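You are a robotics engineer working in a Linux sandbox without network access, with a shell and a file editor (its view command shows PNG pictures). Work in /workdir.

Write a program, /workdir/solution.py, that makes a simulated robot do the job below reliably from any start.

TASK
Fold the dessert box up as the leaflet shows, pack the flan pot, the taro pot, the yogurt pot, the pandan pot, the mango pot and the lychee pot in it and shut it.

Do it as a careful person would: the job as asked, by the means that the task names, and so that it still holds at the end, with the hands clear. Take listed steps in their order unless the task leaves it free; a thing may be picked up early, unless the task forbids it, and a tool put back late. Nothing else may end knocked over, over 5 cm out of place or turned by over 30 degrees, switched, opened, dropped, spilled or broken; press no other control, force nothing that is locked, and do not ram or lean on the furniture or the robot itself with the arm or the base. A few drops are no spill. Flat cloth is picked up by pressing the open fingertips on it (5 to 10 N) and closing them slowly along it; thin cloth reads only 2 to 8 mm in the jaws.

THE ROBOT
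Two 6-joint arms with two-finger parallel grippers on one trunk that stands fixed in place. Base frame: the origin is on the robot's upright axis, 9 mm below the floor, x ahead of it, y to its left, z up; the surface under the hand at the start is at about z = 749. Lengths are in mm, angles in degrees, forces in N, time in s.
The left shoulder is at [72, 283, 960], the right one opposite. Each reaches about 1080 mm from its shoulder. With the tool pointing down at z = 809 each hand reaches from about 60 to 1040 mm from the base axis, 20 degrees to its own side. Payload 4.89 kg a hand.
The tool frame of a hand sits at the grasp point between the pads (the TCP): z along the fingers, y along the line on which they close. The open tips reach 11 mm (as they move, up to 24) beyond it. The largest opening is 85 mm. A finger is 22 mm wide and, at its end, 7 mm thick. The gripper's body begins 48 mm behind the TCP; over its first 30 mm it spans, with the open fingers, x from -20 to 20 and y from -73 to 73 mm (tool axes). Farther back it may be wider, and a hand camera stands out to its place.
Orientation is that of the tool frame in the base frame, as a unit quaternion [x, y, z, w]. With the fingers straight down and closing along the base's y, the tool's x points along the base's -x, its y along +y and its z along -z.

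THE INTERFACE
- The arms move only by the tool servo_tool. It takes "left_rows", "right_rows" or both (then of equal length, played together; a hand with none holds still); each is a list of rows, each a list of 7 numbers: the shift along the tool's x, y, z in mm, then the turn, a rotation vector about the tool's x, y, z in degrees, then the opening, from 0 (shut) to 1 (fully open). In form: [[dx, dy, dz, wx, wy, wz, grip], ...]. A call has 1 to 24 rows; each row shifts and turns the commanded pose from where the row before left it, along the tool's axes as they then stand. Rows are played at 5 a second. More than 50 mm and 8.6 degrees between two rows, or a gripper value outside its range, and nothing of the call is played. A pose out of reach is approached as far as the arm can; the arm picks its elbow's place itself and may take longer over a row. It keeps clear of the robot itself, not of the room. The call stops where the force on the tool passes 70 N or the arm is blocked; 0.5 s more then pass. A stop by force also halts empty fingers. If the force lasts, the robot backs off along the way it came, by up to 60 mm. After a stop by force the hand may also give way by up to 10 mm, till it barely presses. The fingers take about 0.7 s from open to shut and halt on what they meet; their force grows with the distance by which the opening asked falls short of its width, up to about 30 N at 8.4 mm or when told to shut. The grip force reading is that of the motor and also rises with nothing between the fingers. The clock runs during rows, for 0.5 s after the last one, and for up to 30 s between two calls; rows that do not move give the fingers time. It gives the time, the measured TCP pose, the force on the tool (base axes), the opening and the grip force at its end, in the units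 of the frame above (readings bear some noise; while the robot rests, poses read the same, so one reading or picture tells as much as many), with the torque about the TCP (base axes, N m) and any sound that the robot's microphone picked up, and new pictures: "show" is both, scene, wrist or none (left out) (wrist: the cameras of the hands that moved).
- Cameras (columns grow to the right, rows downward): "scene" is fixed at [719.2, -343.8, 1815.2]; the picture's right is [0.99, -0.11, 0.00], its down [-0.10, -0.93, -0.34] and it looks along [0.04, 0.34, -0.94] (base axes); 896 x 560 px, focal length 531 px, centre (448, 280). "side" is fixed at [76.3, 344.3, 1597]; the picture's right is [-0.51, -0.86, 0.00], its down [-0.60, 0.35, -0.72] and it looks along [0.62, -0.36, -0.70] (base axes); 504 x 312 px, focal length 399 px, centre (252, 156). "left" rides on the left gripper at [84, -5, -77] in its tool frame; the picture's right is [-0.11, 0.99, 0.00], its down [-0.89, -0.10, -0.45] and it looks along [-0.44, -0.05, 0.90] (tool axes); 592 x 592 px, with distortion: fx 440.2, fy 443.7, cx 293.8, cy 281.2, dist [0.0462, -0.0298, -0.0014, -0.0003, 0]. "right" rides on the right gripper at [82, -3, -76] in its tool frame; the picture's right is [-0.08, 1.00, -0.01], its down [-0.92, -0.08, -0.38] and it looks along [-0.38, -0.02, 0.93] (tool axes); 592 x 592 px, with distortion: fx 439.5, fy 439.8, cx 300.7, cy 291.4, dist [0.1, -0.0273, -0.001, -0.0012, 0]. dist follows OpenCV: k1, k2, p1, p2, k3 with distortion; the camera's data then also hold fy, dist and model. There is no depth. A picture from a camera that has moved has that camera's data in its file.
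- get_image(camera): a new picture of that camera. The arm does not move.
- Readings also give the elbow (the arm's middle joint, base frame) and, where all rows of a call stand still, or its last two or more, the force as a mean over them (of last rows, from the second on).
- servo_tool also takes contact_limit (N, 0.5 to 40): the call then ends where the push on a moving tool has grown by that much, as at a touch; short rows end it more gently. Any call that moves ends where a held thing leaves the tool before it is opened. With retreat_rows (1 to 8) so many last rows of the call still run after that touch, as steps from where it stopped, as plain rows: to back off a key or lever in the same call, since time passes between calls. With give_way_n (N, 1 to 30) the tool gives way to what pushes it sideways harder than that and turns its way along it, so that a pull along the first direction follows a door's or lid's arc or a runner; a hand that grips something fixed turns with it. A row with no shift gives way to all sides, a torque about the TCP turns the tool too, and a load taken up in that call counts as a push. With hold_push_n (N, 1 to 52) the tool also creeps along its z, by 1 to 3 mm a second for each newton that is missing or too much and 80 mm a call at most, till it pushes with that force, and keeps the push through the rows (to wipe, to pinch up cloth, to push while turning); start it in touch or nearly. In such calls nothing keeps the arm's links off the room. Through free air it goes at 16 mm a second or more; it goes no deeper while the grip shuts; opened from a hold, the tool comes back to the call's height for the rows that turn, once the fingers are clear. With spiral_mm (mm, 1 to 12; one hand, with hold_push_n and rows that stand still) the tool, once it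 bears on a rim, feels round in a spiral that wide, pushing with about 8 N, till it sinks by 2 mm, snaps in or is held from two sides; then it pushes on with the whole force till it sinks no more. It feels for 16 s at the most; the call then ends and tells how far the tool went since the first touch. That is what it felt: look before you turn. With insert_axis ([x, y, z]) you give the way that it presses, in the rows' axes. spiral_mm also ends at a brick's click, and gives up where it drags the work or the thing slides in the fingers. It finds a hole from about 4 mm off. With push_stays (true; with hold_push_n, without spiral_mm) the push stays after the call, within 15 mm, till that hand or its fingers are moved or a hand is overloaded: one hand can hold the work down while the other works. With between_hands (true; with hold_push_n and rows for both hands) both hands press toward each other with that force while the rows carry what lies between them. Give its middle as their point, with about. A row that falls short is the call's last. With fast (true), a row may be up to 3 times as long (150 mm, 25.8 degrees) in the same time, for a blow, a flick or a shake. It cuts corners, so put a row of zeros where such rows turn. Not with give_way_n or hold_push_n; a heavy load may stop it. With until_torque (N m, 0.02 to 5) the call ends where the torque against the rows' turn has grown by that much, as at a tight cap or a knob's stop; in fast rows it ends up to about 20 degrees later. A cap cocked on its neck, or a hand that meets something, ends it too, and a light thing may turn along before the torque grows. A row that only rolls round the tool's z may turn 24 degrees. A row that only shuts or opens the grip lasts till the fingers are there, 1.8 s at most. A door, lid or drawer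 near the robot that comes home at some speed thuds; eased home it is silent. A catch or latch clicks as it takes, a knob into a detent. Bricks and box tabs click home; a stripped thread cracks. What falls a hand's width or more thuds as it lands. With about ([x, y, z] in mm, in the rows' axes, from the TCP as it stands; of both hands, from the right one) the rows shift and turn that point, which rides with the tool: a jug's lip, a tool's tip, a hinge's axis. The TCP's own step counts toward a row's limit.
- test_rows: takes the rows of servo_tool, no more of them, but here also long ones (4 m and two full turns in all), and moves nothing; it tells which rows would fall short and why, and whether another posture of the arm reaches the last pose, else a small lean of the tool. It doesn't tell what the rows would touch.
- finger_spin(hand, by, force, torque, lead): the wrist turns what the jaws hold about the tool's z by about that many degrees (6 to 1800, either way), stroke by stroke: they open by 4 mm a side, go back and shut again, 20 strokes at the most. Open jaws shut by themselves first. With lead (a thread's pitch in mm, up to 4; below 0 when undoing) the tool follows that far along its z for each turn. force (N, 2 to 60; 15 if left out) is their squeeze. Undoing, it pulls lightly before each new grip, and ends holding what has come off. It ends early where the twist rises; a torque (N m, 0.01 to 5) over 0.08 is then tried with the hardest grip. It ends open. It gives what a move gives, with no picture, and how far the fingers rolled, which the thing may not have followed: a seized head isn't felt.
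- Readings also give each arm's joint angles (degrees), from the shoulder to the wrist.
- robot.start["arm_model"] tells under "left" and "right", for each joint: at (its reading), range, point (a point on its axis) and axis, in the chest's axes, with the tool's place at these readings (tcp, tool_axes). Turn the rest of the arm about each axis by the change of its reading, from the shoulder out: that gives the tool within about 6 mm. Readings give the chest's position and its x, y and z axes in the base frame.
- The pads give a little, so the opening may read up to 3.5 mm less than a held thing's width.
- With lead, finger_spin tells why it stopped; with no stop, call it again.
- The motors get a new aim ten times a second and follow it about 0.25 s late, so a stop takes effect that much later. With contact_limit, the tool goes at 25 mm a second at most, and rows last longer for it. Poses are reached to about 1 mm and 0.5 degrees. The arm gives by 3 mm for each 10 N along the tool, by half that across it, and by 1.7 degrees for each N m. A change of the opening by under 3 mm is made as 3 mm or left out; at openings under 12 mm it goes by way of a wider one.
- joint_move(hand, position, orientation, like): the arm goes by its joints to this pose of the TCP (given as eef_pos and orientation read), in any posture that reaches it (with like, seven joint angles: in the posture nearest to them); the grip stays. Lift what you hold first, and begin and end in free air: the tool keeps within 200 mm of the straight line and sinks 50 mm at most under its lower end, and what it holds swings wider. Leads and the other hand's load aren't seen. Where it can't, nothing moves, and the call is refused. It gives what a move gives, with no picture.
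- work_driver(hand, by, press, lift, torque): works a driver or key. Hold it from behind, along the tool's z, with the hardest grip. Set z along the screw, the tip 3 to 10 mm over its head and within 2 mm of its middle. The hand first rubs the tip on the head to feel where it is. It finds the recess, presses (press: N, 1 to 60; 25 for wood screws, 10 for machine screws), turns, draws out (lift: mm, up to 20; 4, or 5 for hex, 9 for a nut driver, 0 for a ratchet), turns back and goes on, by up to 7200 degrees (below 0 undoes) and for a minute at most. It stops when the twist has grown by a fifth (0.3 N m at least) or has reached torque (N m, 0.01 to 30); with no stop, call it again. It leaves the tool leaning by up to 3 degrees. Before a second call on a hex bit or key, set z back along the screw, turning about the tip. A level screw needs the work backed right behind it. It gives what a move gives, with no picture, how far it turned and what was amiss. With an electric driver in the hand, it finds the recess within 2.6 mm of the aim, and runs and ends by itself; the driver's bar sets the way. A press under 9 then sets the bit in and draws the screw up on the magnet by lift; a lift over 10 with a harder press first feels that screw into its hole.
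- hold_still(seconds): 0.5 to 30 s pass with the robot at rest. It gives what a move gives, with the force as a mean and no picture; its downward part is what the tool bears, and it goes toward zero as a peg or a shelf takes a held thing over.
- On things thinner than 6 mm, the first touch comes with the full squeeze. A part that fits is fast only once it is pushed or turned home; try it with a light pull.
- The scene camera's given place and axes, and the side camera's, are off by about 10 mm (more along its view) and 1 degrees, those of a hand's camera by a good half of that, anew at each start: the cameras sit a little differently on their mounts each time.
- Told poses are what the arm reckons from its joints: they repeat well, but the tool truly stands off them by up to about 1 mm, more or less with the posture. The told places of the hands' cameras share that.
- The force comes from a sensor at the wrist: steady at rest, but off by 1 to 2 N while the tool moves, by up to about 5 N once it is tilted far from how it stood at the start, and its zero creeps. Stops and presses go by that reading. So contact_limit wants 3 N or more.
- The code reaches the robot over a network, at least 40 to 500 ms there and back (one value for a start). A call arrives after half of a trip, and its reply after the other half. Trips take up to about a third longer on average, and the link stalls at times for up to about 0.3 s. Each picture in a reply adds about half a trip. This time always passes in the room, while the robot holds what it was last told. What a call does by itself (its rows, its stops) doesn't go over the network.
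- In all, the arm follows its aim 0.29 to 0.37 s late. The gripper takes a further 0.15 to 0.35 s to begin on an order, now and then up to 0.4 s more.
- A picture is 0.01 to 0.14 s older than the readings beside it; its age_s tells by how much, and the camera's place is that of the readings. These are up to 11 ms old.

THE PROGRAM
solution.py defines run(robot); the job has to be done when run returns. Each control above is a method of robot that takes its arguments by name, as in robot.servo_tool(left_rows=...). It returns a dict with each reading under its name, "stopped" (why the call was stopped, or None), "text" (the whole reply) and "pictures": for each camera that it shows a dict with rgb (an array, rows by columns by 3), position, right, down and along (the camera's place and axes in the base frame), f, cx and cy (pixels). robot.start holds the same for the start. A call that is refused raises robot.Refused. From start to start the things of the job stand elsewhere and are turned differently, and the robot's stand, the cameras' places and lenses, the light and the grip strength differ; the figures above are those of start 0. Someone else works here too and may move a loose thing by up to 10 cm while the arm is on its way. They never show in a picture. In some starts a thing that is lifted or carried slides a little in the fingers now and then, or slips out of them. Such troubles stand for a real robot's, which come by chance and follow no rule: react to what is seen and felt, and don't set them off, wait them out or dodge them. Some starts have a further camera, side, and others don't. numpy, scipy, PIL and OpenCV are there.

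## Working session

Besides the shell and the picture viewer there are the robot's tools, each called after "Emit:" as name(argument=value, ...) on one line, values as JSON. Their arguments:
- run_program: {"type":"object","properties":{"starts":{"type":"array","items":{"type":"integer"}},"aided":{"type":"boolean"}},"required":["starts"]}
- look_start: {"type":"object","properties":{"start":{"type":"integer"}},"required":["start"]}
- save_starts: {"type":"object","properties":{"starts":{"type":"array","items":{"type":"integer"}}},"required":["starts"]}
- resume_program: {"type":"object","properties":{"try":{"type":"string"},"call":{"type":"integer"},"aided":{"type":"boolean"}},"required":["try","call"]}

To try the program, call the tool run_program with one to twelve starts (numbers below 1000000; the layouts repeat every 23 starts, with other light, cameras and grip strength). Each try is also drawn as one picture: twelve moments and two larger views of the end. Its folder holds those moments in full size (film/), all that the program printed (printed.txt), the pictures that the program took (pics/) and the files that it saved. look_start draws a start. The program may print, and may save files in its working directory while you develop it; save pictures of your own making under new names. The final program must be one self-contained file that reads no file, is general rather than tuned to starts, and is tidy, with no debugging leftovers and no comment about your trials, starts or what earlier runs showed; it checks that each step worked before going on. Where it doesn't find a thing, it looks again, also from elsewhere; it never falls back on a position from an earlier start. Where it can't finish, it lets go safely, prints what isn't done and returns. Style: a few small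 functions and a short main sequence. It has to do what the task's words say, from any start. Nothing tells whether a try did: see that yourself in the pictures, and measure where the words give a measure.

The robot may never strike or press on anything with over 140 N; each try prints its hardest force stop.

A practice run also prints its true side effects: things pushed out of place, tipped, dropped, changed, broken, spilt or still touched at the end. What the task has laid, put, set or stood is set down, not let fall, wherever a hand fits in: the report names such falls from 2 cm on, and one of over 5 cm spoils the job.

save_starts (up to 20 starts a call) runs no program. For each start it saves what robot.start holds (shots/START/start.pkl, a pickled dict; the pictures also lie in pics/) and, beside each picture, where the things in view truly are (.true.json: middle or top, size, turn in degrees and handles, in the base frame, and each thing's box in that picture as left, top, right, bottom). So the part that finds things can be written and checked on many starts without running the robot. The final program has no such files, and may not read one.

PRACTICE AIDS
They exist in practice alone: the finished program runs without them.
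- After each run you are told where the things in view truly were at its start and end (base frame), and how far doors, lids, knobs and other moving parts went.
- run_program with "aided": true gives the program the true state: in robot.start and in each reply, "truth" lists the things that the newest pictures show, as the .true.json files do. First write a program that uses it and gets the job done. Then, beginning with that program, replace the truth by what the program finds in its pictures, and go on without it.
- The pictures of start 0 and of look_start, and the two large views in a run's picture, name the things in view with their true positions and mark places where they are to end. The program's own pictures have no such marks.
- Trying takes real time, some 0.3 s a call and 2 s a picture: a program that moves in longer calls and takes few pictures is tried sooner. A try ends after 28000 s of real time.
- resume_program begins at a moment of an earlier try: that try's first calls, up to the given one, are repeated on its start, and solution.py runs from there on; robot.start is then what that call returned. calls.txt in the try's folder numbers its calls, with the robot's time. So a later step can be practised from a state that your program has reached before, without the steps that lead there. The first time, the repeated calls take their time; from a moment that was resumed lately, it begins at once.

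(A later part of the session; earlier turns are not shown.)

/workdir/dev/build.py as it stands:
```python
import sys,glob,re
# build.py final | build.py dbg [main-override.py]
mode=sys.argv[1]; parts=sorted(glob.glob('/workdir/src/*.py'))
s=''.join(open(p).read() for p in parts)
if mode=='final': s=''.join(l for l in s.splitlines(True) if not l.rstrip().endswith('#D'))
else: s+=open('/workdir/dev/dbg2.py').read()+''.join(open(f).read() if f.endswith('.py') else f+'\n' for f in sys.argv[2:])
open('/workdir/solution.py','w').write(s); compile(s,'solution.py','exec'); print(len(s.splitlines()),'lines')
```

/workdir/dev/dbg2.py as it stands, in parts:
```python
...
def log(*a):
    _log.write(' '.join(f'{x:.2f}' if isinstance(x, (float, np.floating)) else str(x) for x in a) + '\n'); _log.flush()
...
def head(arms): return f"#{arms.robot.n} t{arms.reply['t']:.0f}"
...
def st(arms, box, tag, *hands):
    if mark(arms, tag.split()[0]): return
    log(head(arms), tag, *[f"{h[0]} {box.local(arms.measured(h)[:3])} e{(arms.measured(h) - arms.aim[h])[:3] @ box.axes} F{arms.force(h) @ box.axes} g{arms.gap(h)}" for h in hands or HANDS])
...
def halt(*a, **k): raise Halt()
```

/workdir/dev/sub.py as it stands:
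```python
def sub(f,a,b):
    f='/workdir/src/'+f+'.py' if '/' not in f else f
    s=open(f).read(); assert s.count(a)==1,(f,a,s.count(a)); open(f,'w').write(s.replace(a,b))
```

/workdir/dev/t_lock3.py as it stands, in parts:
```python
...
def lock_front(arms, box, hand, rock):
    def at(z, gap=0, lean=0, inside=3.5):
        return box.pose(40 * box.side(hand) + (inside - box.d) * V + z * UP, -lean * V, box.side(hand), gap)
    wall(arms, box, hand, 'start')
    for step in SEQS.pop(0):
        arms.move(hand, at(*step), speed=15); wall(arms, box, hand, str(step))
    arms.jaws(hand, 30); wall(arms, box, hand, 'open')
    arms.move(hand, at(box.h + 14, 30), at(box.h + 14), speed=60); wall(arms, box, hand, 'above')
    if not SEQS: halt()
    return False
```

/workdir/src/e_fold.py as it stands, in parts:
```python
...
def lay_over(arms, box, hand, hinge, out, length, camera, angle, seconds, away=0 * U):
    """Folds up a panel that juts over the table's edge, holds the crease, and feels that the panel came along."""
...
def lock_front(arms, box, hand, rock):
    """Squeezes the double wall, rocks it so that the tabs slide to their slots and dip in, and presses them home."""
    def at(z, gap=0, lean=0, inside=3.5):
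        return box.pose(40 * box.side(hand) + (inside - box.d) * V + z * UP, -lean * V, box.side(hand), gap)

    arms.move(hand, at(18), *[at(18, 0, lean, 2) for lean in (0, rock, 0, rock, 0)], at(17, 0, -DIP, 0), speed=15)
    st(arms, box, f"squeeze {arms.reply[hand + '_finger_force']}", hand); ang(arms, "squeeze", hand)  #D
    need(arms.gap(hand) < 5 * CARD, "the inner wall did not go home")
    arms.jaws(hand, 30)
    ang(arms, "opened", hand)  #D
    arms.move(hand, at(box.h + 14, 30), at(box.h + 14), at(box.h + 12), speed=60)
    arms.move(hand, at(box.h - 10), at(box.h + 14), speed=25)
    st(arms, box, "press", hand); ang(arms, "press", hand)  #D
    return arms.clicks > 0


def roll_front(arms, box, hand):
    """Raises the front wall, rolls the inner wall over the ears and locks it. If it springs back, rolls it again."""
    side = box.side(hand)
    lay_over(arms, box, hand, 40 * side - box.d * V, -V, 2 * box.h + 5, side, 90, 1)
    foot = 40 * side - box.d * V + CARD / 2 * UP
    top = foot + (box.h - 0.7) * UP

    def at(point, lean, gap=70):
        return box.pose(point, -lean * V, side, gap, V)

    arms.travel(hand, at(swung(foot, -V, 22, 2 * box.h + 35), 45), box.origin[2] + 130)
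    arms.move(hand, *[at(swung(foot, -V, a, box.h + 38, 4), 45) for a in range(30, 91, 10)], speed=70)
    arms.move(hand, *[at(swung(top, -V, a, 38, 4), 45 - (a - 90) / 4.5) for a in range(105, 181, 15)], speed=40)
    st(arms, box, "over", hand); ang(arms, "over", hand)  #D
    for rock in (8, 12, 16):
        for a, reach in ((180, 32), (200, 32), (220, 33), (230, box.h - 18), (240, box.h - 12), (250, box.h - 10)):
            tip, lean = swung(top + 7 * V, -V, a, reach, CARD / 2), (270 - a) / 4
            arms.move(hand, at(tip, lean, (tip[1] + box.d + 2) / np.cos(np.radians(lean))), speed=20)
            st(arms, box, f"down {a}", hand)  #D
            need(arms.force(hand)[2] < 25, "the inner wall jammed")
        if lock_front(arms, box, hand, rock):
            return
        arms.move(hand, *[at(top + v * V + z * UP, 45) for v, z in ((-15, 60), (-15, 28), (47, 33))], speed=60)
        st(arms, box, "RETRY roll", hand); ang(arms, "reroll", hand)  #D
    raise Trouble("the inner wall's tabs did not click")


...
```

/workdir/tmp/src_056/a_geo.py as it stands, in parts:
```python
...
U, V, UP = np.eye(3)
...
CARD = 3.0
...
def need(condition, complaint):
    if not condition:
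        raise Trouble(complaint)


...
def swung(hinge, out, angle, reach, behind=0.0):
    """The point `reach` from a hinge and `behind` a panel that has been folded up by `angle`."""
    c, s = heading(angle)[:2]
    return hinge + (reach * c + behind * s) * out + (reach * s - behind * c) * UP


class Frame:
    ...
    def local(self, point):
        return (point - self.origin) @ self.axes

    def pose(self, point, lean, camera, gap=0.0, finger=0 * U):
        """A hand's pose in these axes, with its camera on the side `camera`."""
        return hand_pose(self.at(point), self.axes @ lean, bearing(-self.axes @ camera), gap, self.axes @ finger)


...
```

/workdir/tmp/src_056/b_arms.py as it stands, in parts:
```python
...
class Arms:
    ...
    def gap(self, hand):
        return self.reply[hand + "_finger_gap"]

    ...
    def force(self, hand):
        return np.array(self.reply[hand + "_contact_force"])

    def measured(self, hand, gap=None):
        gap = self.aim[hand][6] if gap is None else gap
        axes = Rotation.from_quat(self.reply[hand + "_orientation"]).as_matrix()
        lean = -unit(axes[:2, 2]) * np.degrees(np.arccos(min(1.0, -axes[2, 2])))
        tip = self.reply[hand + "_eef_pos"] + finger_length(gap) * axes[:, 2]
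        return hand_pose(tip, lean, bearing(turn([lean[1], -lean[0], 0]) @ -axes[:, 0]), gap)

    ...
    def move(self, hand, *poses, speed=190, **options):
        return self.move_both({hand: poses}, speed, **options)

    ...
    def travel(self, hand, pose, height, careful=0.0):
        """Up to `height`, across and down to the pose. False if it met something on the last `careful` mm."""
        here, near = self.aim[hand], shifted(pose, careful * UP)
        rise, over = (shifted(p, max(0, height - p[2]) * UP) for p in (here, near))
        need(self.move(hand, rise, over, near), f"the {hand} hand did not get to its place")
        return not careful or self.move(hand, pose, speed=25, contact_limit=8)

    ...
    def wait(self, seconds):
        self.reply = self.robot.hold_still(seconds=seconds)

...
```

```bash
cd /workdir && cat dev/dbg2.py && cat dev/t_lock2.py && grep -n -E "over|down|squeeze|press|opened" runs/056_start155/log.txt | head -40
```

```text
import pickle
np.set_printoptions(precision=1, suppress=True, linewidth=200)
_log = open('log.txt', 'w')
def log(*a):
    _log.write(' '.join(f'{x:.2f}' if isinstance(x, (float, np.floating)) else str(x) for x in a) + '\n'); _log.flush()
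class Spy:
    def __init__(s, robot):
        s.r = robot; s.start = robot.start; s.Refused = robot.Refused; s.T = {}; s.n = 0; s.fresh = set(); s.kept = {}; s.see(robot.start)
    def see(s, r):
        tr = r.get('truth') or []
        if isinstance(tr, dict): tr = tr['things']
        for t in tr: s.T[t['name'].replace('dessert box ', '')] = t
        s.fresh = {t['name'].replace('dessert box ', '') for t in tr}
    def __getattr__(s, name):
        def call(**kw):
            r = getattr(s.r, name)(**kw); s.n += 1; s.see(r)
            if name != 'get_image':
                for l in r['text'].split('\n'):
                    if l and not l.startswith(('t:', 'left_', 'right_', 'chest', 'left joints', 'right joints', 'hardest', 'stops so')) and 'by as much as was asked' not in l: log(f'   >>#{s.n}', l[:200])
            return r
        return call
def head(arms): return f"#{arms.robot.n} t{arms.reply['t']:.0f}"
def ang(arms, tag, *cams):
    s = arms.robot
    if not s.T or SKIP: return
    fresh = set()
    for c in cams or ('scene',):
        s.get_image(camera=c); fresh |= s.fresh
    b = s.T['dessert box']
    log(head(arms), 'ANG', tag, *[f"{''.join(w[0] for w in n.split())}={t['now']:.0f}" for n, t in sorted(s.T.items()) if 'now' in t and n in fresh and abs(t['now']) > .5], '|', np.array([*b['centre'], b['yaw'], b['tilt']]))
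def note(arms, tag, box, *rest):
    if SKIP: return
    b = arms.robot.T.get('dessert box')
    log(head(arms), tag, *([] if box is None else [box.origin, box.yaw, np.array([box.w, box.d, box.h])] + (['TRUE', box.local(np.array(b['centre']))[:2], wrapped(b['yaw'] - box.yaw)] if b else [])), *rest)
def st(arms, box, tag, *hands):
    if mark(arms, tag.split()[0]): return
    log(head(arms), tag, *[f"{h[0]} {box.local(arms.measured(h)[:3])} e{(arms.measured(h) - arms.aim[h])[:3] @ box.axes} F{arms.force(h) @ box.axes} g{arms.gap(h)}" for h in hands or HANDS])
def plain(x):
    if isinstance(x, View): return ('View', x.picture, x.hand, x.pose, x.mount)
    if isinstance(x, Frame): return (type(x).__name__, {k: v for k, v in x.__dict__.items() if k != 'grid'})
    return [plain(y) for y in x] if isinstance(x, list) else x
def keep(arms, **kw):
    if SKIP: return
    for k, v in kw.items(): pickle.dump(plain(v), open(f'{k}.pkl', 'wb'))
def pot_errors(arms, table):
    tp = np.array([t['centre'] for k, t in arms.robot.T.items() if k.endswith('pot')])
    return np.array([apart(tp, p).min() for p in table.pots]) if len(tp) else np.array(table.pots)[:, :2].ravel()

# ---- resume support: RESUME = (folder, call); the call has to be that of an st(...) line, or of a measure/locate/move_pot return
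import copy
RESUME = None; SKIP = []; SNAP = {'marks': [], 'returns': {}}; COUNT = {}; STATE = {}
def unplain(x):
    if isinstance(x, list): return [unplain(y) for y in x]
    if isinstance(x, tuple) and x and isinstance(x[0], str):
        o = object.__new__(globals()[x[0]]); o.__dict__.update(copy.deepcopy(x[1]))
        if x[0] == 'Table': o.grid = GRID + o.origin[2] * UP
        return o
    return x
def mark(arms, key):
    COUNT[key] = COUNT.get(key, 0) + 1
    if SKIP:
        if key == 'press': arms.clicks = 2
        if SKIP[0][:2] == (key, COUNT[key]):
            _, _, n, aim, mounts, pots, T = SKIP.pop()
            arms.aim, arms.mounts, STATE['table'].pots[:] = aim, mounts, pots
            arms.robot.n = n; arms.robot.T = {**T, **arms.robot.T} if 'truth' in arms.robot.start else {}
            log('RESUMED at', key, COUNT[key], n)
        return True
    SNAP['marks'].append(copy.deepcopy((key, COUNT[key], arms.robot.n, arms.aim, arms.mounts, STATE['table'].pots, arms.robot.T)))
    pickle.dump(SNAP['marks'], open('marks.pkl', 'wb'))
def recorded(f):
    name = f.__name__
    def g(arms, *a, **k):
        rets = SNAP['returns'].setdefault(name, [])
        if SKIP: r = unplain(rets[COUNT.get(name, 0)])
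        else:
            r = f(arms, *a, **k); del rets[COUNT.get(name, 0):]
            rets.append(copy.deepcopy(plain(list(r) if isinstance(r, tuple) else r)))
        pickle.dump(SNAP['returns'], open('returns.pkl', 'wb'))
        if name == 'measure': STATE['table'] = r[1]
        mark(arms, name)
        return r
    return g
measure, locate, move_pot = map(recorded, (measure, locate, move_pot))
def skippable(f, value=None):
    return lambda *a, **k: value if SKIP else f(*a, **k)
need, box_views = skippable(need), skippable(box_views); pots_in = skippable(pots_in, [])
Arms.move_both, Arms.wait = skippable(Arms.move_both, True), skippable(Arms.wait)
_run = run
def run(robot):
    if RESUME:
        folder = '/workdir/runs/' + RESUME[0]
        marks = pickle.load(open(folder + '/marks.pkl', 'rb'))
        k = max(i for i, m in enumerate(marks) if m[2] == RESUME[1])
        SNAP.update(marks=marks[:k + 1], returns=pickle.load(open(folder + '/returns.pkl', 'rb'))); SKIP.append(copy.deepcopy(marks[k]))
    try: _run(robot)
    except Halt: log('HALT')
class Halt(Exception): pass
def halt(*a, **k): raise Halt()

_lock = lock_front
def lock_front(arms, box, hand, rock):
    global DIP
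    DIP = DIPS.pop(0)
    return _lock(arms, box, hand, rock)
fold_lid = halt
36:#163 t379 over l [-39.6 -64.7  49. ] e[0.4 0.7 3.2] F[-0.5 -1.7  6.4] g71.2
37:#164 t381 down 180 l [-39.8 -51.9  52.8] e[0.2 1.2 3.2] F[-2.3 -2.1  6. ] g45.1
38:#165 t382 down 200 l [-39.5 -52.3  48.1] e[0.5 1.5 7.2] F[-3.2 -1.  13.6] g43.5
40:#168 t386 down 220 l [-39.7 -56.2  34.3] e[ 0.3 -0.1  1.6] F[0.8 1.4 4.1] g35.5
41:#169 t387 down 230 l [-40.2 -56.8  27.3] e[-0.2 -0.3  1.7] F[-1.5  1.8  4. ] g35.5
42:#170 t389 down 240 l [-39.6 -57.9  18.3] e[ 0.4 -0.3  1. ] F[-0.8  2.1  4.2] g32.8
43:#171 t390 down 250 l [-40.4 -60.4  14. ] e[-0.4  0.2  1.1] F[-0.3  2.4  3.5] g26.4
44:#172 t394 squeeze 28.8 l [-40.1 -69.9  15. ] e[-0.1 -0.2 -3. ] F[ 0.4  5.  -6.8] g9.1 r [-14.7  62.8   5.5] e[-0.7  0.8 16. ] F[-0.2 -5.  33.7] g41.6
45:#175 t402 press l [-39.9 -68.9  69.8] e[ 0.1 -0.7 -0. ] F[0.2 0.7 0.7] g0.0
48:#178 t408 squeeze 6.6 l [-40.  -65.7  53.3] e[0. 0. 0.] F[-2.8  0.4 12.6] g9.9 r [-13.6  66.9  17.1] e[0. 0. 0.] F[ 0.7 -1.1  4. ] g40.0
49:#181 t416 press l [-39.5 -69.7  64.8] e[ 0.5 -1.5 -5. ] F[-0.2  0.5  0. ] g3.2
50:#184 t423 squeeze 30.7 l [-40.1 -71.7  13.2] e[-0.1 -2.  -4.8] F[ 0.4 -0.5  1.3] g4.0 r [-14.3  67.4  15.9] e[-0.7  0.5 -1.2] F[-0.  -0.4  0.1] g39.7
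51:#187 t430 press l [-40.3 -70.6  64.7] e[-0.3 -2.4 -5.1] F[-0.2  0.6 -0.1] g3.2
```

```bash
cd /workdir && cat src/a_geo.py src/b_arms.py
```

```text
"""Folds the dessert box over the table's edge, packs the six pots in it and shuts it."""
import re
import warnings
from contextlib import contextmanager, suppress
from functools import partial

import cv2
import numpy as np
from scipy import ndimage
from scipy.optimize import least_squares
from scipy.signal import fftconvolve
from scipy.spatial.transform import Rotation

HANDS = ("left", "right")
OTHER = {"left": "right", "right": "left"}
SIGN = {"left": 1, "right": -1}
U, V, UP = np.eye(3)
FULL_GAP = 85.0
CRUISE = 910.0
CARD = 3.0
POTS, POT_RADIUS, POT_HEIGHT = 6, 25.0, 24.0
SQUEEZE = 5.0
FLAT, ENDS, TRAY = ("front", "sides", "lid"), ("front", "lid"), ("front top", "side tops")
OPEN = TRAY + ("lid",)
MIRROR = np.array([-1, 1, 1])
MIDDLE = 55 * V


class Trouble(Exception):
    """A step that could not be done."""


def need(condition, complaint):
    if not condition:
        raise Trouble(complaint)


# ---------------------------------------------------------------- geometry

def unit(v):
    return v / np.maximum(np.linalg.norm(v, axis=-1, keepdims=True), 1e-9)


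def heading(deg):
    a = np.radians(deg)
    return np.stack([np.cos(a), np.sin(a), 0 * a], -1)


def bearing(v):
    return np.degrees(np.arctan2(v[1], v[0]))


def wrapped(deg):
    return (deg + 180) % 360 - 180


def apart(a, b):
    """Distance as seen from above."""
    return np.linalg.norm(a[..., :2] - b[..., :2], axis=-1)


def turn(rotvec_deg):
    return Rotation.from_rotvec(rotvec_deg, degrees=True).as_matrix()


def swung(hinge, out, angle, reach, behind=0.0):
    """The point `reach` from a hinge and `behind` a panel that has been folded up by `angle`."""
    c, s = heading(angle)[:2]
    return hinge + (reach * c + behind * s) * out + (reach * s - behind * c) * UP


class Frame:
    """Axes that lie on the table top."""

    def __init__(self, origin, yaw):
        self.origin, self.yaw = np.array(origin, float), yaw
        self.axes = turn(yaw * UP)

    def at(self, point):
        return self.origin + point @ self.axes.T

    def local(self, point):
        return (point - self.origin) @ self.axes

    def pose(self, point, lean, camera, gap=0.0, finger=0 * U):
        """A hand's pose in these axes, with its camera on the side `camera`."""
        return hand_pose(self.at(point), self.axes @ lean, bearing(-self.axes @ camera), gap, self.axes @ finger)


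class Box(Frame):
    """Centred on the box's floor, U across it and V toward the lid. w and d are half its width and depth."""

    def __init__(self, origin, yaw, w, d, h):
        super().__init__(origin, yaw)
        self.w, self.d, self.h = w, d, h
        self.lid, self.flap = 2 * d - 10.3, h - 9.7

    def placed(self, point, at, yaw):
        """The same box turned to `yaw`, with its `point` lying on `at`."""
        return Box(at - turn(yaw * UP) @ point, yaw, self.w, self.d, self.h)

    def facing(self, axis, direction):
        """That way along an axis of the box which points toward `direction`."""
        return axis if self.axes @ axis @ direction > 0 else -axis

    def side(self, hand):
        return self.facing(U, SIGN[hand] * V)

    def outline(self, part):
        """One half of the rim of a part of the flat blank, or of the finished tray."""
        w, d, h = self.w, self.d, self.h
        front, ear, side, lid = -d - 2 * h - 4.2, 1.6 - d - 0.6 * w, w + h - 0.5, d + h + self.lid
        corners = {
            "front": [(0, front), (0.38 * w, front), (0.4 * w, front - 3), (0.71 * w, front - 3), (0.73 * w, front),
                      (w - 5.5, front), (w - 3, ear - 3)],
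            "sides": [(w + 3, ear), (side - 11, ear), (side - 2, ear + 21), (side - 2, 3.5 - d), (side, 3.5 - d),
                      (side, d - 3.5), (side - 2, d - 3.5), (side - 2, d + 33)],
            "lid": [(w + 14, d + h + 11), (side - 12.5, d + h + 0.4 * self.lid), (side - 12.5, lid - 27),
                    (w - 4, lid - 7), (w - 9, lid), (w - 21, lid + self.flap), (0, lid + self.flap)],
            "front top": [(0, -d - 1.5), (w, -d - 1.5)],
            "side tops": [(w + 1.5, 5 - d), (w + 1.5, d - 20)]}[part]
        return np.array([(u, v, h + 1.5 if part in TRAY else CARD) for u, v in corners])

    def shape(self, parts=FLAT):
        half = np.vstack([self.outline(part) for part in parts])
        return self.at(np.vstack([half, half[::-1] * MIRROR]))

    def way_to(self, goal):
        spin = wrapped(goal.yaw - self.yaw)
        return [self.placed(MIDDLE, (1 - k) * self.at(MIDDLE) + k * goal.at(MIDDLE), self.yaw + k * spin)
                for k in np.linspace(0, 1, max(8, 2 + int(abs(spin) / 6)))]


TYPICAL = Box([0, 0, 0], 0, 98, 76, 55)


# ---------------------------------------------------------------- moving

def tool_axes(lean, roll):
    """Fingers down, rolled about the vertical, the wrist then leant toward `lean` (degrees)."""
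    return turn([-lean[1], lean[0], 0]) @ turn(roll * UP) @ np.diag([-1.0, 1.0, -1.0])


def finger_length(gap):
    """How far the fingertips reach beyond the TCP at this opening."""
    return np.sqrt(57.0 ** 2 - (gap / 2 - 5.6) ** 2) - 32.4


def hand_pose(tip, lean=(0, 0), roll=0.0, gap=0.0, finger=0 * U):
    """[x, y, z, lean x, lean y, roll, gap] of the point midway between the fingertips.

    With `finger` (a direction), `tip` is the pad's edge of the finger on that side."""
    across = tool_axes(lean, roll)[:, 1]
    return np.array([*(tip - np.sign(across @ finger) * across * gap / 2), lean[0], lean[1], roll, gap])


def shifted(pose, by, gap=None):
    return np.array([*(pose[:3] + by), *pose[3:6], pose[6] if gap is None else gap])


def pointing(pose):
    return tool_axes(pose[3:5], pose[5])[:, 2]


def tcp_of(pose):
    return pose[:3] - finger_length(pose[6]) * pointing(pose), tool_axes(pose[3:5], pose[5])


def row_between(a, b):
    (from_at, from_axes), (to_at, to_axes) = tcp_of(a), tcp_of(b)
    spin = Rotation.from_matrix(from_axes.T @ to_axes).as_rotvec(degrees=True)
    return [float(x) for x in (*(to_at - from_at) @ from_axes, *spin, np.clip(b[6] / FULL_GAP, 0, 1))]


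def arm_base(hand):
    return 60 * U + 420 * SIGN[hand] * V


def wrist_of(hand, pose):
    """How far the arm has to stretch for a pose, and how far its wrist has to roll."""
    wrist = pose[:3] - 250 * pointing(pose)
    stretch = apart(wrist, arm_base(hand)) + 0.02 * pose[3:5] @ pose[3:5]
    return stretch, wrapped(pose[5] - bearing(wrist - arm_base(hand)))


def strain(hand, pose):
    """Over 1 where a pose is at the end of the arm's reach or of its wrist's roll."""
    stretch, roll = wrist_of(hand, pose)
    return max(stretch / 900, 370 / stretch, abs(roll) / 162)


class Arms:
    """Moves the hands through poses and keeps track of what was commanded."""

    def __init__(self, robot):
        self.robot, self.reply, self.clicks = robot, robot.start, 0
        self.aim = {hand: self.measured(hand, min(FULL_GAP, self.gap(hand))) for hand in HANDS}
        self.mounts = {hand: np.zeros(6) for hand in HANDS}

    def gap(self, hand):
        return self.reply[hand + "_finger_gap"]

    def holds(self, hand):
        return self.gap(hand) > self.aim[hand][6] + 1.2

    def force(self, hand):
        return np.array(self.reply[hand + "_contact_force"])

    def measured(self, hand, gap=None):
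        gap = self.aim[hand][6] if gap is None else gap
        axes = Rotation.from_quat(self.reply[hand + "_orientation"]).as_matrix()
        lean = -unit(axes[:2, 2]) * np.degrees(np.arccos(min(1.0, -axes[2, 2])))
        tip = self.reply[hand + "_eef_pos"] + finger_length(gap) * axes[:, 2]
        return hand_pose(tip, lean, bearing(turn([lean[1], -lean[0], 0]) @ -axes[:, 0]), gap)

    def steps(self, hand, poses, speed):
        path = [self.aim[hand]]
        for pose in poses:
            start, change = path[-1], pose - path[-1]
            roll = wrist_of(hand, pose)[1] - wrist_of(hand, start)[1]
            change[5] = roll + wrapped(change[5] - roll)
            count = max(np.linalg.norm(change[:3]) * 5 / speed, np.linalg.norm(change[3:6]) / 6.5, 1)
            path += [start + change * k for k in np.linspace(0, 1, int(np.ceil(count)) + 1)[1:]]
        return path

    def move_both(self, ways, speed=190, loaded=False, tries=15, **options):
        """Plays each hand's poses at `speed` mm/s, passing over those out of reach. True if the last was reached.

        Card that slides off the pads stops a call as a lost load does, and that ends the other hand's press too."""
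        paths = {hand: self.steps(hand, poses, speed) for hand, poses in ways.items()}
        count, idle = max(map(len, paths.values())), {hand: [self.aim[hand]] for hand in HANDS if hand not in ways}
        paths = {hand: ndimage.zoom(path, (count / len(path), 1), order=1, mode="nearest")
                 for hand, path in paths.items()}
        for first in range(0, count - 1, 24):
            parts = {hand: path[first:first + 25] for hand, path in paths.items()}
            rows = {hand + "_rows": list(map(row_between, part, part[1:])) for hand, part in parts.items()}
            self.reply = self.robot.servo_tool(show="none", **rows, **options)
            self.clicks += self.reply["text"].count("click")
            short, slid = (re.search(rf"row (\d+).*{why}", self.reply["text"]) for why in ("short by", "left the tool"))
            row = int((short or slid)[1]) if short or slid else -1
            for hand, part in parts.items():
                self.aim[hand] = self.measured(hand, part[row][6]) if short else part[row]
            rest = {hand: path[first + row + bool(short):] for hand, path in paths.items()}
            go_on = partial(self.move_both, rest, speed, loaded, tries - 1, **options)
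            if self.reply["stopped"]:
                self.aim = {hand: self.measured(hand) for hand in HANDS}
                return tries > 0 and bool(slid) and not loaded and (not idle or self.move_both(idle)) and go_on()
            if short:
                return tries > 0 and first + row < count - 1 and go_on()
        return True

    def move(self, hand, *poses, speed=190, **options):
        return self.move_both({hand: poses}, speed, **options)

    def shift(self, hand, by, speed=190, **options):
        return self.move(hand, shifted(self.aim[hand], by), speed=speed, **options)

    def jaws(self, hand, gap):
        self.move(hand, shifted(self.aim[hand], 0 * U, gap))
        return self.holds(hand)

    def lift(self, hand, by=30):
        self.shift(hand, by * UP, speed=60)

    def travel(self, hand, pose, height, careful=0.0):
        """Up to `height`, across and down to the pose. False if it met something on the last `careful` mm."""
        here, near = self.aim[hand], shifted(pose, careful * UP)
        rise, over = (shifted(p, max(0, height - p[2]) * UP) for p in (here, near))
        need(self.move(hand, rise, over, near), f"the {hand} hand did not get to its place")
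        return not careful or self.move(hand, pose, speed=25, contact_limit=8)

    def rise(self):
        for hand in HANDS:
            if self.aim[hand][2] < CRUISE:
                self.shift(hand, (CRUISE - self.aim[hand][2]) * UP)

    def rest(self, hand):
        pose = hand_pose([560, 500 * SIGN[hand], 960], roll=-60 * SIGN[hand], gap=self.aim[hand][6])
        if apart(pose, self.aim[hand]) > 10:
            self.travel(hand, pose, CRUISE)

    def wait(self, seconds):
        self.reply = self.robot.hold_still(seconds=seconds)

    def look(self, poses):
        self.move_both({hand: [pose] * 3 for hand, pose in poses.items()}, 220)
        return [View(self.robot.get_image(camera=hand)["pictures"][hand], hand, self.measured(hand), self.mounts[hand])
                for hand in poses]
```

```bash
cd /workdir && python3 - <<'E'
exec(open('dev/sub.py').read())
sub('e_fold', ", at(17, 0, -DIP, 0), speed=15)", ", speed=15)")
E
cp -r src tmp/src_062_safe
cat > dev/t_lock4.py <<'E'

def wall(arms, box, hand, tag):
    if SKIP: return
    s = arms.robot; s.get_image(camera=hand); T = s.T
    log(head(arms), f"{tag:14s}", *[f"{k}={T[n]['now']:.1f}" for k, n in (('fw', 'front wall'), ('wt', 'wall top'), ('iw', 'inner wall'))],
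        'F', arms.force(hand) @ box.axes, 'g', arms.gap(hand), box.local(arms.measured(hand)[:3]))
def roll_front(arms, box, hand):
    side = box.side(hand)
    lay_over(arms, box, hand, 40 * side - box.d * V, -V, 2 * box.h + 5, side, 90, 1)
    foot = 40 * side - box.d * V + CARD / 2 * UP
    top = foot + (box.h - 0.7) * UP

    def at(point, lean, gap=70):
        return box.pose(point, -lean * V, side, gap, V)

    arms.travel(hand, at(swung(foot, -V, 22, 2 * box.h + 35), 45), box.origin[2] + 130)
    arms.move(hand, *[at(swung(foot, -V, a, box.h + 38, 4), 45) for a in range(30, 91, 10)], speed=70)
    arms.move(hand, *[at(swung(top, -V, a, 38, 4), 45 - (a - 90) / 4.5) for a in range(105, 181, 15)], speed=40)
    st(arms, box, "over", hand); wall(arms, box, hand, 'over')
    for rock in (8, 12, 16):
        for v, z, lean, secs in PRE.pop(0):
            tip = top + v * V + z * UP
            arms.move(hand, at(tip, lean, (tip[1] + box.d + 2) / np.cos(np.radians(lean))), speed=20)
            if secs: arms.wait(secs)
            wall(arms, box, hand, f'pre {v} {z} {lean}')
        for a, reach in ((180, 32), (200, 32), (220, 33), (230, box.h - 18), (240, box.h - 12), (250, box.h - 10)):
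            tip, lean = swung(top + 7 * V, -V, a, reach, CARD / 2), (270 - a) / 4
            arms.move(hand, at(tip, lean, (tip[1] + box.d + 2) / np.cos(np.radians(lean))), speed=20)
            wall(arms, box, hand, f"down {a}")
            need(arms.force(hand)[2] < 25, "the inner wall jammed")
        if lock_front(arms, box, hand, rock) or not PRE:
            halt()
        arms.move(hand, *[at(top + v * V + z * UP, 45) for v, z in ((-15, 60), (-15, 28), (47, 33))], speed=60)
        st(arms, box, "RETRY roll", hand); wall(arms, box, hand, "reroll")
E
python3 dev/build.py dbg dev/t_lock4.py "PRE=[[(39,1.5,22,0),(14,2,30,0),(12,-2,30,0),(12,-6,30,0),(12,-10,30,0),(12,-13,30,2),(14,2,30,0)]]" "RESUME=('056_start155',163)"
```

```text
1312 lines
```

Emit:
resume_program(try="056_start155", call=163, aided=true)

```text
start 155: the program ran to its end; ended at 419 s after 37 calls; force stops 0; side effects: flan box is still touched; flan box back is still touched; picture: runs/062_start155/film.png
truly, at the start (base frame, mm): dessert box middle [790.0, 76.0, 747.0], turned 161.0 degrees; flan pot middle [1067.0, 394.0, 756.0], turned 13.0 degrees; dessert box inside top [789.0, 74.0, 748.0], turned 161.0 degrees; taro pot middle [721.0, -320.0, 756.0], turned -130.0 degrees; yogurt pot middle [922.0, 417.0, 756.0], turned 25.0 degrees; pandan pot middle [750.0, 382.0, 756.0], turned -35.0 degrees; mango pot middle [840.0, -314.0, 756.0], turned 169.0 degrees; lychee pot middle [997.0, -287.0, 756.0], turned -131.0 degrees; dessert box right front ear middle [699.0, 213.0, 747.0], turned to -0.0 degrees (shut 90.0, open 0.0); dessert box inner wall middle [843.0, 228.0, 747.0], turned to -0.0 degrees (shut 90.0, open 0.0); dessert box wall top middle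 [833.0, 199.0, 747.0], turned to -0.0 degrees (shut 90.0, open 0.0); dessert box front wall middle [823.0, 170.0, 747.0], turned to -0.0 degrees (shut 90.0, open 0.0); dessert box right side middle [666.0, 119.0, 747.0], turned to 0.0 degrees (shut 90.0, open 0.0); dessert box right lid wing middle [611.0, -71.0, 747.0], turned to 0.0 degrees (shut 90.0, open 0.0); dessert box lid flap middle [696.0, -192.0, 747.0], turned to 0.0 degrees (shut 90.0, open 0.0); dessert box lid middle [726.0, -107.0, 747.0], turned to -0.0 degrees (shut 90.0, open 0.0)
truly, at the end (base frame, mm): dessert box middle [667.0, 18.0, 747.0], turned -86.0 degrees; flan pot middle [876.0, 340.0, 756.0], turned 9.0 degrees; dessert box inside top [669.0, 18.0, 748.0], turned -86.0 degrees; taro pot middle [721.0, -320.0, 756.0], turned -130.0 degrees; yogurt pot middle [885.0, 427.0, 756.0], turned 26.0 degrees; pandan pot middle [750.0, 382.0, 756.0], turned -35.0 degrees; mango pot middle [840.0, -314.0, 756.0], turned 169.0 degrees; lychee pot middle [884.0, -395.0, 756.0], turned -137.0 degrees; dessert box back wall middle [766.0, 25.0, 747.0], turned to 0.0 degrees (shut 90.0, open 0.0); dessert box wall top middle [598.0, 13.0, 802.0], turned to 91.2 degrees (shut 90.0, open 0.0); dessert box left back ear middle [729.0, 96.0, 774.0], turned to 92.9 degrees (shut 90.0, open 0.0); dessert box left front ear middle [594.0, 85.0, 774.0], turned to 89.6 degrees (shut 90.0, open 0.0); dessert box inner wall middle [602.0, 14.0, 775.0], turned to 88.1 degrees (shut 90.0, open 0.0); dessert box front wall middle [595.0, 13.0, 774.0], turned to 89.5 degrees (shut 90.0, open 0.0); dessert box right back ear middle [739.0, -51.0, 774.0], turned to 91.2 degrees (shut 90.0, open 0.0); dessert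 box left side middle [660.0, 121.0, 774.0], turned to 90.3 degrees (shut 90.0, open 0.0)
truly, parts that move: dessert box right front ear turns from 90 (shut) to 0 (open) degrees: -0 at the start, -72.3 to 172 on the way, 90.4 at the end; dessert box inner wall turns from 90 (shut) to 0 (open) degrees: -0 at the start, -0.2 to 100.2 on the way, 88.1 at the end; dessert box wall top turns from 90 (shut) to 0 (open) degrees: -0 at the start, -0 to 98.5 on the way, 91.2 at the end; dessert box front wall turns from 90 (shut) to 0 (open) degrees: -0 at the start, -0.1 to 91.4 on the way, 89.5 at the end; dessert box right side turns from 90 (shut) to 0 (open) degrees: 0 at the start, 0 to 159 on the way, 84.7 at the end; dessert box right lid wing turns from 90 (shut) to 0 (open) degrees: 0 at the start, 0 to 0.1 on the way, 0.1 at the end; dessert box lid flap turns from 90 (shut) to 0 (open) degrees: 0 at the start, 0 to 0 on the way, 0 at the end; dessert box lid turns from 90 (shut) to 0 (open) degrees: -0 at the start, -0 to 0.2 on the way, 0 at the end
```

```bash
cd /workdir && cat runs/062_start155/log.txt
```

```text
plan (np.float64(31.35355807835491), 15) [(0, 'left', array([876., 340.])), (4, 'left', array([884., 428.])), (5, 'right', array([ 884., -396.]))]
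RESUMED at over 1 163
#164 t379 over           fw=91.4 wt=66.9 iw=13.0 F [-0.5 -1.7  6.4] g 71.20 [-39.7 -64.6  48.9]
#166 t382 pre 39 1.5 22  fw=91.0 wt=71.3 iw=15.8 F [-1.  -2.   4.3] g 45.10 [-39.6 -52.5  51.4]
#168 t383 pre 14 2 30    fw=90.2 wt=66.4 iw=9.7 F [-0.5 -0.1  5.1] g 17.90 [-39.8 -64.3  57.2]
#170 t385 pre 12 -2 30   fw=90.5 wt=68.5 iw=9.7 F [-1.7  0.7 10.6] g 16.30 [-39.7 -64.9  56.5]
   >>#171 stopped in row 1 (left hand): the held thing left the tool; the commanded pose is now the measured one
#174 t389 pre 12 -6 30   fw=88.2 wt=92.4 iw=9.2 F [ 0.6  0.2 12.1] g 16.30 [-39.1 -65.7  50.9]
#176 t390 pre 12 -10 30  fw=88.3 wt=96.7 iw=11.9 F [ 0.3 -0.4 17.2] g 16.30 [-39.2 -65.6  49.3]
#179 t394 pre 12 -13 30  fw=89.1 wt=97.9 iw=14.7 F [-0.3  0.6 21.1] g 16.80 [-39.4 -65.2  48.4]
#181 t396 pre 14 2 30    fw=88.6 wt=80.9 iw=7.6 F [ 0.5 -1.   3.5] g 19.50 [-40.3 -66.2  53.5]
#183 t398 down 180       fw=90.4 wt=83.6 iw=8.3 F [-0.8 -0.7  2.7] g 44.50 [-40.7 -54.1  48. ]
#185 t400 down 200       fw=90.2 wt=96.7 iw=11.3 F [0.5 0.6 4. ] g 41.60 [-40.1 -54.2  40. ]
#187 t401 down 220       fw=90.3 wt=98.5 iw=26.5 F [-0.9  2.4  6.1] g 37.10 [-40.4 -55.9  33.3]
#189 t403 down 230       fw=90.4 wt=98.5 iw=40.0 F [0.8 2.6 5.1] g 34.70 [-40.1 -56.8  25.5]
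#191 t405 down 240       fw=90.4 wt=98.4 iw=50.8 F [-0.   2.7  4.4] g 32.30 [-40.3 -57.5  16.9]
#193 t406 down 250       fw=90.4 wt=98.3 iw=59.4 F [-0.9  4.9  4.7] g 27.20 [-40.9 -59.7  12.9]
   >>#194 heard: click, click
#194 t410 squeeze 35.0 l [-40.5 -69.2  15.2] e[-0.5  0.5 -2.8] F[ 1.3  5.1 -1.3] g9.6
#195 t410 ANG squeeze fw=90 iw=100 lbe=93 lfe=90 ls=90 rbe=91 wt=80 | [667.  18. 747. -86.   0.]
#197 t413 ANG opened fw=90 iw=99 lbe=93 lfe=90 ls=90 rbe=91 wt=80 | [667.  18. 747. -86.   0.]
#199 t419 press l [-40.8 -68.3  67.7] e[-0.8 -0.1 -2.1] F[-0.1  0.3 -0.2] g0.0
#200 t419 ANG press fw=90 iw=88 lbe=93 lfe=90 ls=90 rbe=91 wt=91 | [667.  18. 747. -86.   0.]
HALT
```

```bash
cd /workdir && python3 - <<'E'
exec(open('dev/sub.py').read())
sub('e_fold', '''    """Raises the front wall, rolls the inner wall over the ears and locks it. If it springs back, rolls it again."""
''', '''    """Raises the front wall, rolls the inner wall over the ears and locks it.

    If it springs back, it is rolled over again and the wall's top is creased before the next go."""
''')
sub('e_fold', '''        return box.pose(point, -lean * V, side, gap, V)

''', '''        return box.pose(point, -lean * V, side, gap, V)

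    def astride(point, lean):
        return at(point, lean, (point[1] + box.d + 2) / np.cos(np.radians(lean)))

''')
sub('e_fold', '''            tip, lean = swung(top + 7 * V, -V, a, reach, CARD / 2), (270 - a) / 4
            arms.move(hand, at(tip, lean, (tip[1] + box.d + 2) / np.cos(np.radians(lean))), speed=20)
''', '''            arms.move(hand, astride(swung(top + 7 * V, -V, a, reach, CARD / 2), (270 - a) / 4), speed=20)
''')
sub('e_fold', '''        st(arms, box, "RETRY roll", hand)''', '''        crease = [astride(top + v * V + z * UP, 30) for v, z in ((39, 2), (14, 2), (12, -12), (14, 2))]
        arms.move(hand, *crease, speed=15)
        st(arms, box, "RETRY roll", hand)''')
E
python3 dev/build.py dbg "RESUME=('056_start155',171)"
```

```text
1283 lines
```

Emit:
resume_program(try="056_start155", call=171, aided=true)

```text
start 155: the program ran to its end; ended at 493 s after 50 calls; force stops 0; side effects: flan box hangs over the edge; picture: runs/063_start155/film.png
truly, at the start (base frame, mm): dessert box middle [790.0, 76.0, 747.0], turned 161.0 degrees; flan pot middle [1067.0, 394.0, 756.0], turned 13.0 degrees; dessert box inside top [789.0, 74.0, 748.0], turned 161.0 degrees; taro pot middle [721.0, -320.0, 756.0], turned -130.0 degrees; yogurt pot middle [922.0, 417.0, 756.0], turned 25.0 degrees; pandan pot middle [750.0, 382.0, 756.0], turned -35.0 degrees; mango pot middle [840.0, -314.0, 756.0], turned 169.0 degrees; lychee pot middle [997.0, -287.0, 756.0], turned -131.0 degrees; dessert box right front ear middle [699.0, 213.0, 747.0], turned to -0.0 degrees (shut 90.0, open 0.0); dessert box inner wall middle [843.0, 228.0, 747.0], turned to -0.0 degrees (shut 90.0, open 0.0); dessert box wall top middle [833.0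, 199.0, 747.0], turned to -0.0 degrees (shut 90.0, open 0.0); dessert box front wall middle [823.0, 170.0, 747.0], turned to -0.0 degrees (shut 90.0, open 0.0); dessert box right side middle [666.0, 119.0, 747.0], turned to 0.0 degrees (shut 90.0, open 0.0); dessert box right lid wing middle [611.0, -71.0, 747.0], turned to 0.0 degrees (shut 90.0, open 0.0); dessert box lid flap middle [696.0, -192.0, 747.0], turned to 0.0 degrees (shut 90.0, open 0.0); dessert box lid middle [726.0, -107.0, 747.0], turned to -0.0 degrees (shut 90.0, open 0.0)
truly, at the end (base frame, mm): dessert box middle [667.0, 18.0, 747.0], turned -86.0 degrees; flan pot middle [876.0, 340.0, 756.0], turned 9.0 degrees; dessert box inside top [668.0, 18.0, 748.0], turned -86.0 degrees; taro pot middle [721.0, -320.0, 756.0], turned -130.0 degrees; yogurt pot middle [885.0, 427.0, 756.0], turned 26.0 degrees; pandan pot middle [750.0, 382.0, 756.0], turned -35.0 degrees; mango pot middle [840.0, -314.0, 756.0], turned 169.0 degrees; lychee pot middle [884.0, -395.0, 756.0], turned -137.0 degrees; dessert box left side middle [660.0, 121.0, 774.0], turned to 90.2 degrees (shut 90.0, open 0.0)
truly, parts that move: dessert box right front ear turns from 90 (shut) to 0 (open) degrees: -0 at the start, -0 to -0 on the way, -0 at the end; dessert box inner wall turns from 90 (shut) to 0 (open) degrees: -0 at the start, -0 to 120.4 on the way, 71 at the end; dessert box wall top turns from 90 (shut) to 0 (open) degrees: -0 at the start, -0 to 74.2 on the way, 41.4 at the end; dessert box front wall turns from 90 (shut) to 0 (open) degrees: -0 at the start, -0 to 90.5 on the way, 52.2 at the end; dessert box right side turns from 90 (shut) to 0 (open) degrees: 0 at the start, 0 to 90.2 on the way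, 90.2 at the end; dessert box right lid wing turns from 90 (shut) to 0 (open) degrees: 0 at the start, 0 to 0 on the way, 0 at the end; dessert box lid flap turns from 90 (shut) to 0 (open) degrees: 0 at the start, 0 to 0 on the way, 0 at the end; dessert box lid turns from 90 (shut) to 0 (open) degrees: -0 at the start, -0 to -0 on the way, 0 at the end
Not done: fold the box, pack the pots, shut the lid (the inner wall's tabs did not click).
```

```bash
cd /workdir && cat runs/063_start155/log.txt; cat runs/058_start155/log.txt
```

```text
plan (np.float64(31.35355807835491), 15) [(0, 'left', array([876., 340.])), (4, 'left', array([884., 428.])), (5, 'right', array([ 884., -396.]))]
RESUMED at down 6 171
#172 t395 squeeze 26.6 l [-40.7 -69.7  14.9] e[-0.7 -0.1 -3.1] F[-0.1  5.3 -5.2] g9.1
#173 t395 ANG squeeze fw=90 iw=115 lbe=93 lfe=90 ls=88 rbe=91 wt=65 | [666.  18. 747. -86.   0.]
#175 t398 ANG opened fw=89 iw=101 lbe=93 lfe=90 ls=88 rbe=91 wt=63 | [666.  18. 747. -86.   0.]
#177 t404 press l [-40.6 -68.6  69.7] e[-0.6 -0.4 -0.1] F[-0.1  0.7  0.3] g0.0
#178 t404 ANG press fw=40 iw=69 lbe=93 lfe=90 ls=90 rbe=91 wt=44 | [666.  18. 747. -86.   0.]
#180 t413 RETRY roll l [-40.6 -66.9  53.8] e[-0.6 -1.2 -0.2] F[-1.5 -2.  -0.7] g16.8
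#181 t413 ANG reroll fw=88 iw=70 lbe=93 lfe=90 ls=90 rbe=91 wt=44 | [667.  18. 747. -86.   0.]
#182 t415 down 180 l [-40.3 -54.9  50.1] e[-0.3 -1.7  0.4] F[-1.6 -2.7 -0.4] g44.8
#183 t416 down 200 l [-40.3 -55.   41.5] e[-0.3 -1.1  0.7] F[ 0.3 -1.2  1.8] g42.4
#184 t417 down 220 l [-40.1 -56.9  33.5] e[-0.1 -0.8  0.8] F[-1.4 -1.7  2. ] g35.2
#185 t418 down 230 l [-40.1 -57.3  26.8] e[-0.1 -0.9  1.3] F[ 1.2 -0.8  2.3] g35.2
#186 t420 down 240 l [-39.9 -57.5  17.4] e[0.1 0.  0.1] F[-0.7  1.7  1.6] g32.3
#187 t422 down 250 l [-40.3 -60.7  13.3] e[-0.3 -0.   0.4] F[0.2 2.2 1.6] g25.9
#188 t426 squeeze 33.1 l [-40.2 -70.5  15.8] e[-0.2 -0.8 -2.2] F[-1.2  1.4 -7.1] g9.1
#189 t426 ANG squeeze fw=90 iw=120 lbe=93 lfe=90 ls=90 rbe=91 wt=59 | [665.  18. 747. -86.   0.]
#191 t428 ANG opened fw=89 iw=104 lbe=93 lfe=90 ls=90 rbe=91 wt=59 | [665.  18. 747. -86.   0.]
#193 t434 press l [-40.9 -68.6  69.9] e[-0.9 -0.4  0.1] F[-0.4  1.1  0.1] g0.0
#194 t434 ANG press fw=51 iw=70 lbe=93 lfe=90 ls=90 rbe=91 wt=42 | [666.  18. 747. -86.   0.]
#196 t444 RETRY roll l [-40.2 -67.   55.3] e[-0.2 -1.3  1.3] F[-1.  -1.9  0.6] g19.5
#197 t444 ANG reroll fw=87 iw=70 lbe=93 lfe=90 ls=90 rbe=91 wt=42 | [666.  18. 747. -86.   0.]
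#198 t446 down 180 l [-40.6 -54.5  51. ] e[-0.6 -1.4  1.4] F[-1.3 -2.4  0.4] g45.1
#199 t447 down 200 l [-40.  -54.4  43.4] e[-0.  -0.5  2.5] F[-0.5 -2.3  2. ] g42.4
#200 t449 down 220 l [-40.3 -56.8  33.8] e[-0.3 -0.7  1.1] F[-1.6 -2.1  1.8] g34.7
#201 t450 down 230 l [-39.8 -56.6  28.2] e[ 0.2 -0.1  2.6] F[ 0.1 -1.3  3.2] g34.7
#202 t452 down 240 l [-40.4 -58.1  18.3] e[-0.4 -0.6  1. ] F[-1.6 -0.7  2.3] g32.3
#203 t453 down 250 l [-40.2 -61.3  15.1] e[-0.2 -0.7  2.2] F[-0.7 -1.6  3.6] g24.8
#204 t458 squeeze 33.0 l [-40.4 -70.9  17.8] e[-0.4 -1.2 -0.2] F[ 2.2 -0.4 -0.4] g9.1
#205 t458 ANG squeeze fw=90 iw=120 lbe=93 lfe=90 ls=90 rbe=91 wt=59 | [665.  18. 747. -86.   0.]
#207 t459 ANG opened fw=89 iw=103 lbe=93 lfe=90 ls=90 rbe=91 wt=59 | [665.  18. 747. -86.   0.]
#209 t466 press l [-40.2 -68.8  70.6] e[-0.2 -0.7  0.8] F[-0.1  1.2  0.1] g0.0
#210 t466 ANG press fw=51 iw=71 lbe=93 lfe=90 ls=90 rbe=91 wt=42 | [665.  18. 747. -86.   0.]
#212 t475 RETRY roll l [-40.3 -65.6  55.4] e[-0.3  0.1  1.4] F[-0.6 -2.4 -1.2] g18.4
#213 t475 ANG reroll fw=89 iw=71 lbe=93 lfe=90 ls=90 rbe=91 wt=42 | [667.  19. 747. -86.   0.]
   >>#218 stopped in row 4 (right hand): the held thing left the tool; the commanded pose is now the measured one
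plan (np.float64(31.35355807835491), 15) [(0, 'left', array([876., 340.])), (4, 'left', array([884., 428.])), (5, 'right', array([ 884., -396.]))]
RESUMED at down 6 171
#172 t395 squeeze 35.1 l [-40.6 -69.8  14.6] e[-0.6  1.8 -2.4] F[ 2.4 12.7  0.4] g9.6
#173 t395 ANG squeeze fw=90 iw=114 lbe=93 lfe=90 ls=88 rbe=91 wt=65 | [666.  18. 747. -86.   0.]
#175 t397 ANG opened fw=89 iw=104 lbe=93 lfe=90 ls=88 rbe=91 wt=63 | [666.  18. 747. -86.   0.]
#177 t403 press l [-39.8 -69.   69.3] e[ 0.2 -0.9 -0.5] F[0.1 0.6 0.7] g0.0
#178 t403 ANG press fw=50 iw=66 lbe=93 lfe=90 ls=90 rbe=91 wt=42 | [666.  18. 747. -86.   0.]
#179 t407 RETRY roll l [-40.4 -50.8  64.7] e[-0.4 -1.4 -0.2] F[-1.8 -3.6  0.8] g70.4
#180 t407 ANG reroll fw=86 iw=64 lbe=93 lfe=90 ls=90 rbe=91 wt=41 | [666.  18. 747. -86.   0.]
#181 t409 down 180 l [-39.9 -54.6  49.6] e[ 0.1 -1.5 -0.1] F[-1.2 -1.6 -0.6] g45.1
#182 t411 down 200 l [-40.  -54.8  41.5] e[ 0.  -0.9  0.7] F[ 0.9 -2.1  1.5] g41.6
#183 t413 down 220 l [-40.5 -58.1  32.2] e[-0.5 -2.  -0.5] F[-0.2 -2.5  2.1] g36.8
   >>#184 stopped in row 2 (left hand): the held thing left the tool; the commanded pose is now the measured one
#186 t416 down 230 l [-40.  -57.2  26.3] e[ 0.  -0.7  0.8] F[-0.2  1.7  0.6] g34.7
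#187 t418 down 240 l [-40.5 -58.2  18.1] e[-0.5 -0.6  0.8] F[-0.4  2.3  1.3] g32.3
#188 t420 down 250 l [-40.2 -60.9  13.6] e[-0.2 -0.2  0.7] F[0.5 2.5 2.1] g26.4
#189 t424 squeeze 34.7 l [-40.2 -70.7  20.3] e[-0.2  1.   3.3] F[-0.7  0.1  3.3] g10.9
#190 t424 ANG squeeze bw=2 fw=90 iw=119 lbe=93 lfe=90 ls=90 rbe=91 wt=61 | [665.  18. 749. -86.   2.]
#192 t425 ANG opened fw=89 iw=106 lbe=93 lfe=90 ls=90 rbe=91 wt=60 | [665.  18. 747. -86.   0.]
#194 t431 press l [-40.5 -68.8  70.3] e[-0.5 -0.6  0.5] F[-0.   1.  -0.2] g0.0
#195 t431 ANG press fw=51 iw=69 lbe=93 lfe=90 ls=90 rbe=91 wt=42 | [666.  18. 747. -86.   0.]
#196 t435 RETRY roll l [-40.2 -50.2  65.6] e[-0.2 -0.8  0.7] F[-1.1 -3.2  0.5] g70.7
#197 t435 ANG reroll fw=87 iw=69 lbe=93 lfe=90 ls=90 rbe=91 wt=41 | [666.  18. 747. -86.   0.]
#198 t437 down 180 l [-40.3 -54.   50.3] e[-0.3 -0.9  0.7] F[-1.1 -2.3 -0.6] g44.8
#199 t439 down 200 l [-40.6 -54.6  42.3] e[-0.6 -0.8  1.5] F[-0.5 -1.9  1.6] g41.9
#200 t441 down 220 l [-40.2 -57.5  34.1] e[-0.2 -1.5  1.5] F[ 1.  -2.   1.2] g36.5
#201 t443 down 230 l [-40.5 -57.9  27.1] e[-0.5 -1.5  1.6] F[ 0.6 -2.3  2.7] g34.4
#202 t445 down 240 l [-40.7 -58.6  17.4] e[-0.7 -1.   0.1] F[-0.1  2.   1.6] g33.6
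#203 t446 down 250 l [-40.6 -61.2  13.1] e[-0.6 -0.6  0.2] F[0.6 2.4 1.3] g25.9
#204 t451 squeeze 34.5 l [-40.6 -72.2  19.5] e[-0.6 -0.5  2.5] F[-3.4 -4.   3.9] g11.5
#205 t451 ANG squeeze bw=1 fw=90 iw=119 lbe=93 lfe=90 ls=90 rbe=91 wt=61 | [664.  18. 748. -86.   1.]
#207 t454 ANG opened fw=89 iw=106 lbe=93 lfe=90 ls=90 rbe=91 wt=60 | [665.  18. 747. -86.   0.]
#209 t460 press l [-40.8 -69.5  70.3] e[-0.8 -1.3  0.5] F[ 0.2  1.2 -0.1] g0.0
#210 t460 ANG press fw=51 iw=70 lbe=93 lfe=90 ls=90 rbe=91 wt=42 | [665.  18. 747. -86.   0.]
#211 t464 RETRY roll l [-41.1 -51.7  65.3] e[-1.1 -2.3  0.4] F[-2.5 -3.6  0.9] g71.2
#212 t464 ANG reroll fw=86 iw=70 lbe=93 lfe=90 ls=90 rbe=91 wt=41 | [665.  18. 747. -86.   0.]
   >>#217 stopped in row 4 (right hand): the held thing left the tool; the commanded pose is now the measured one
```

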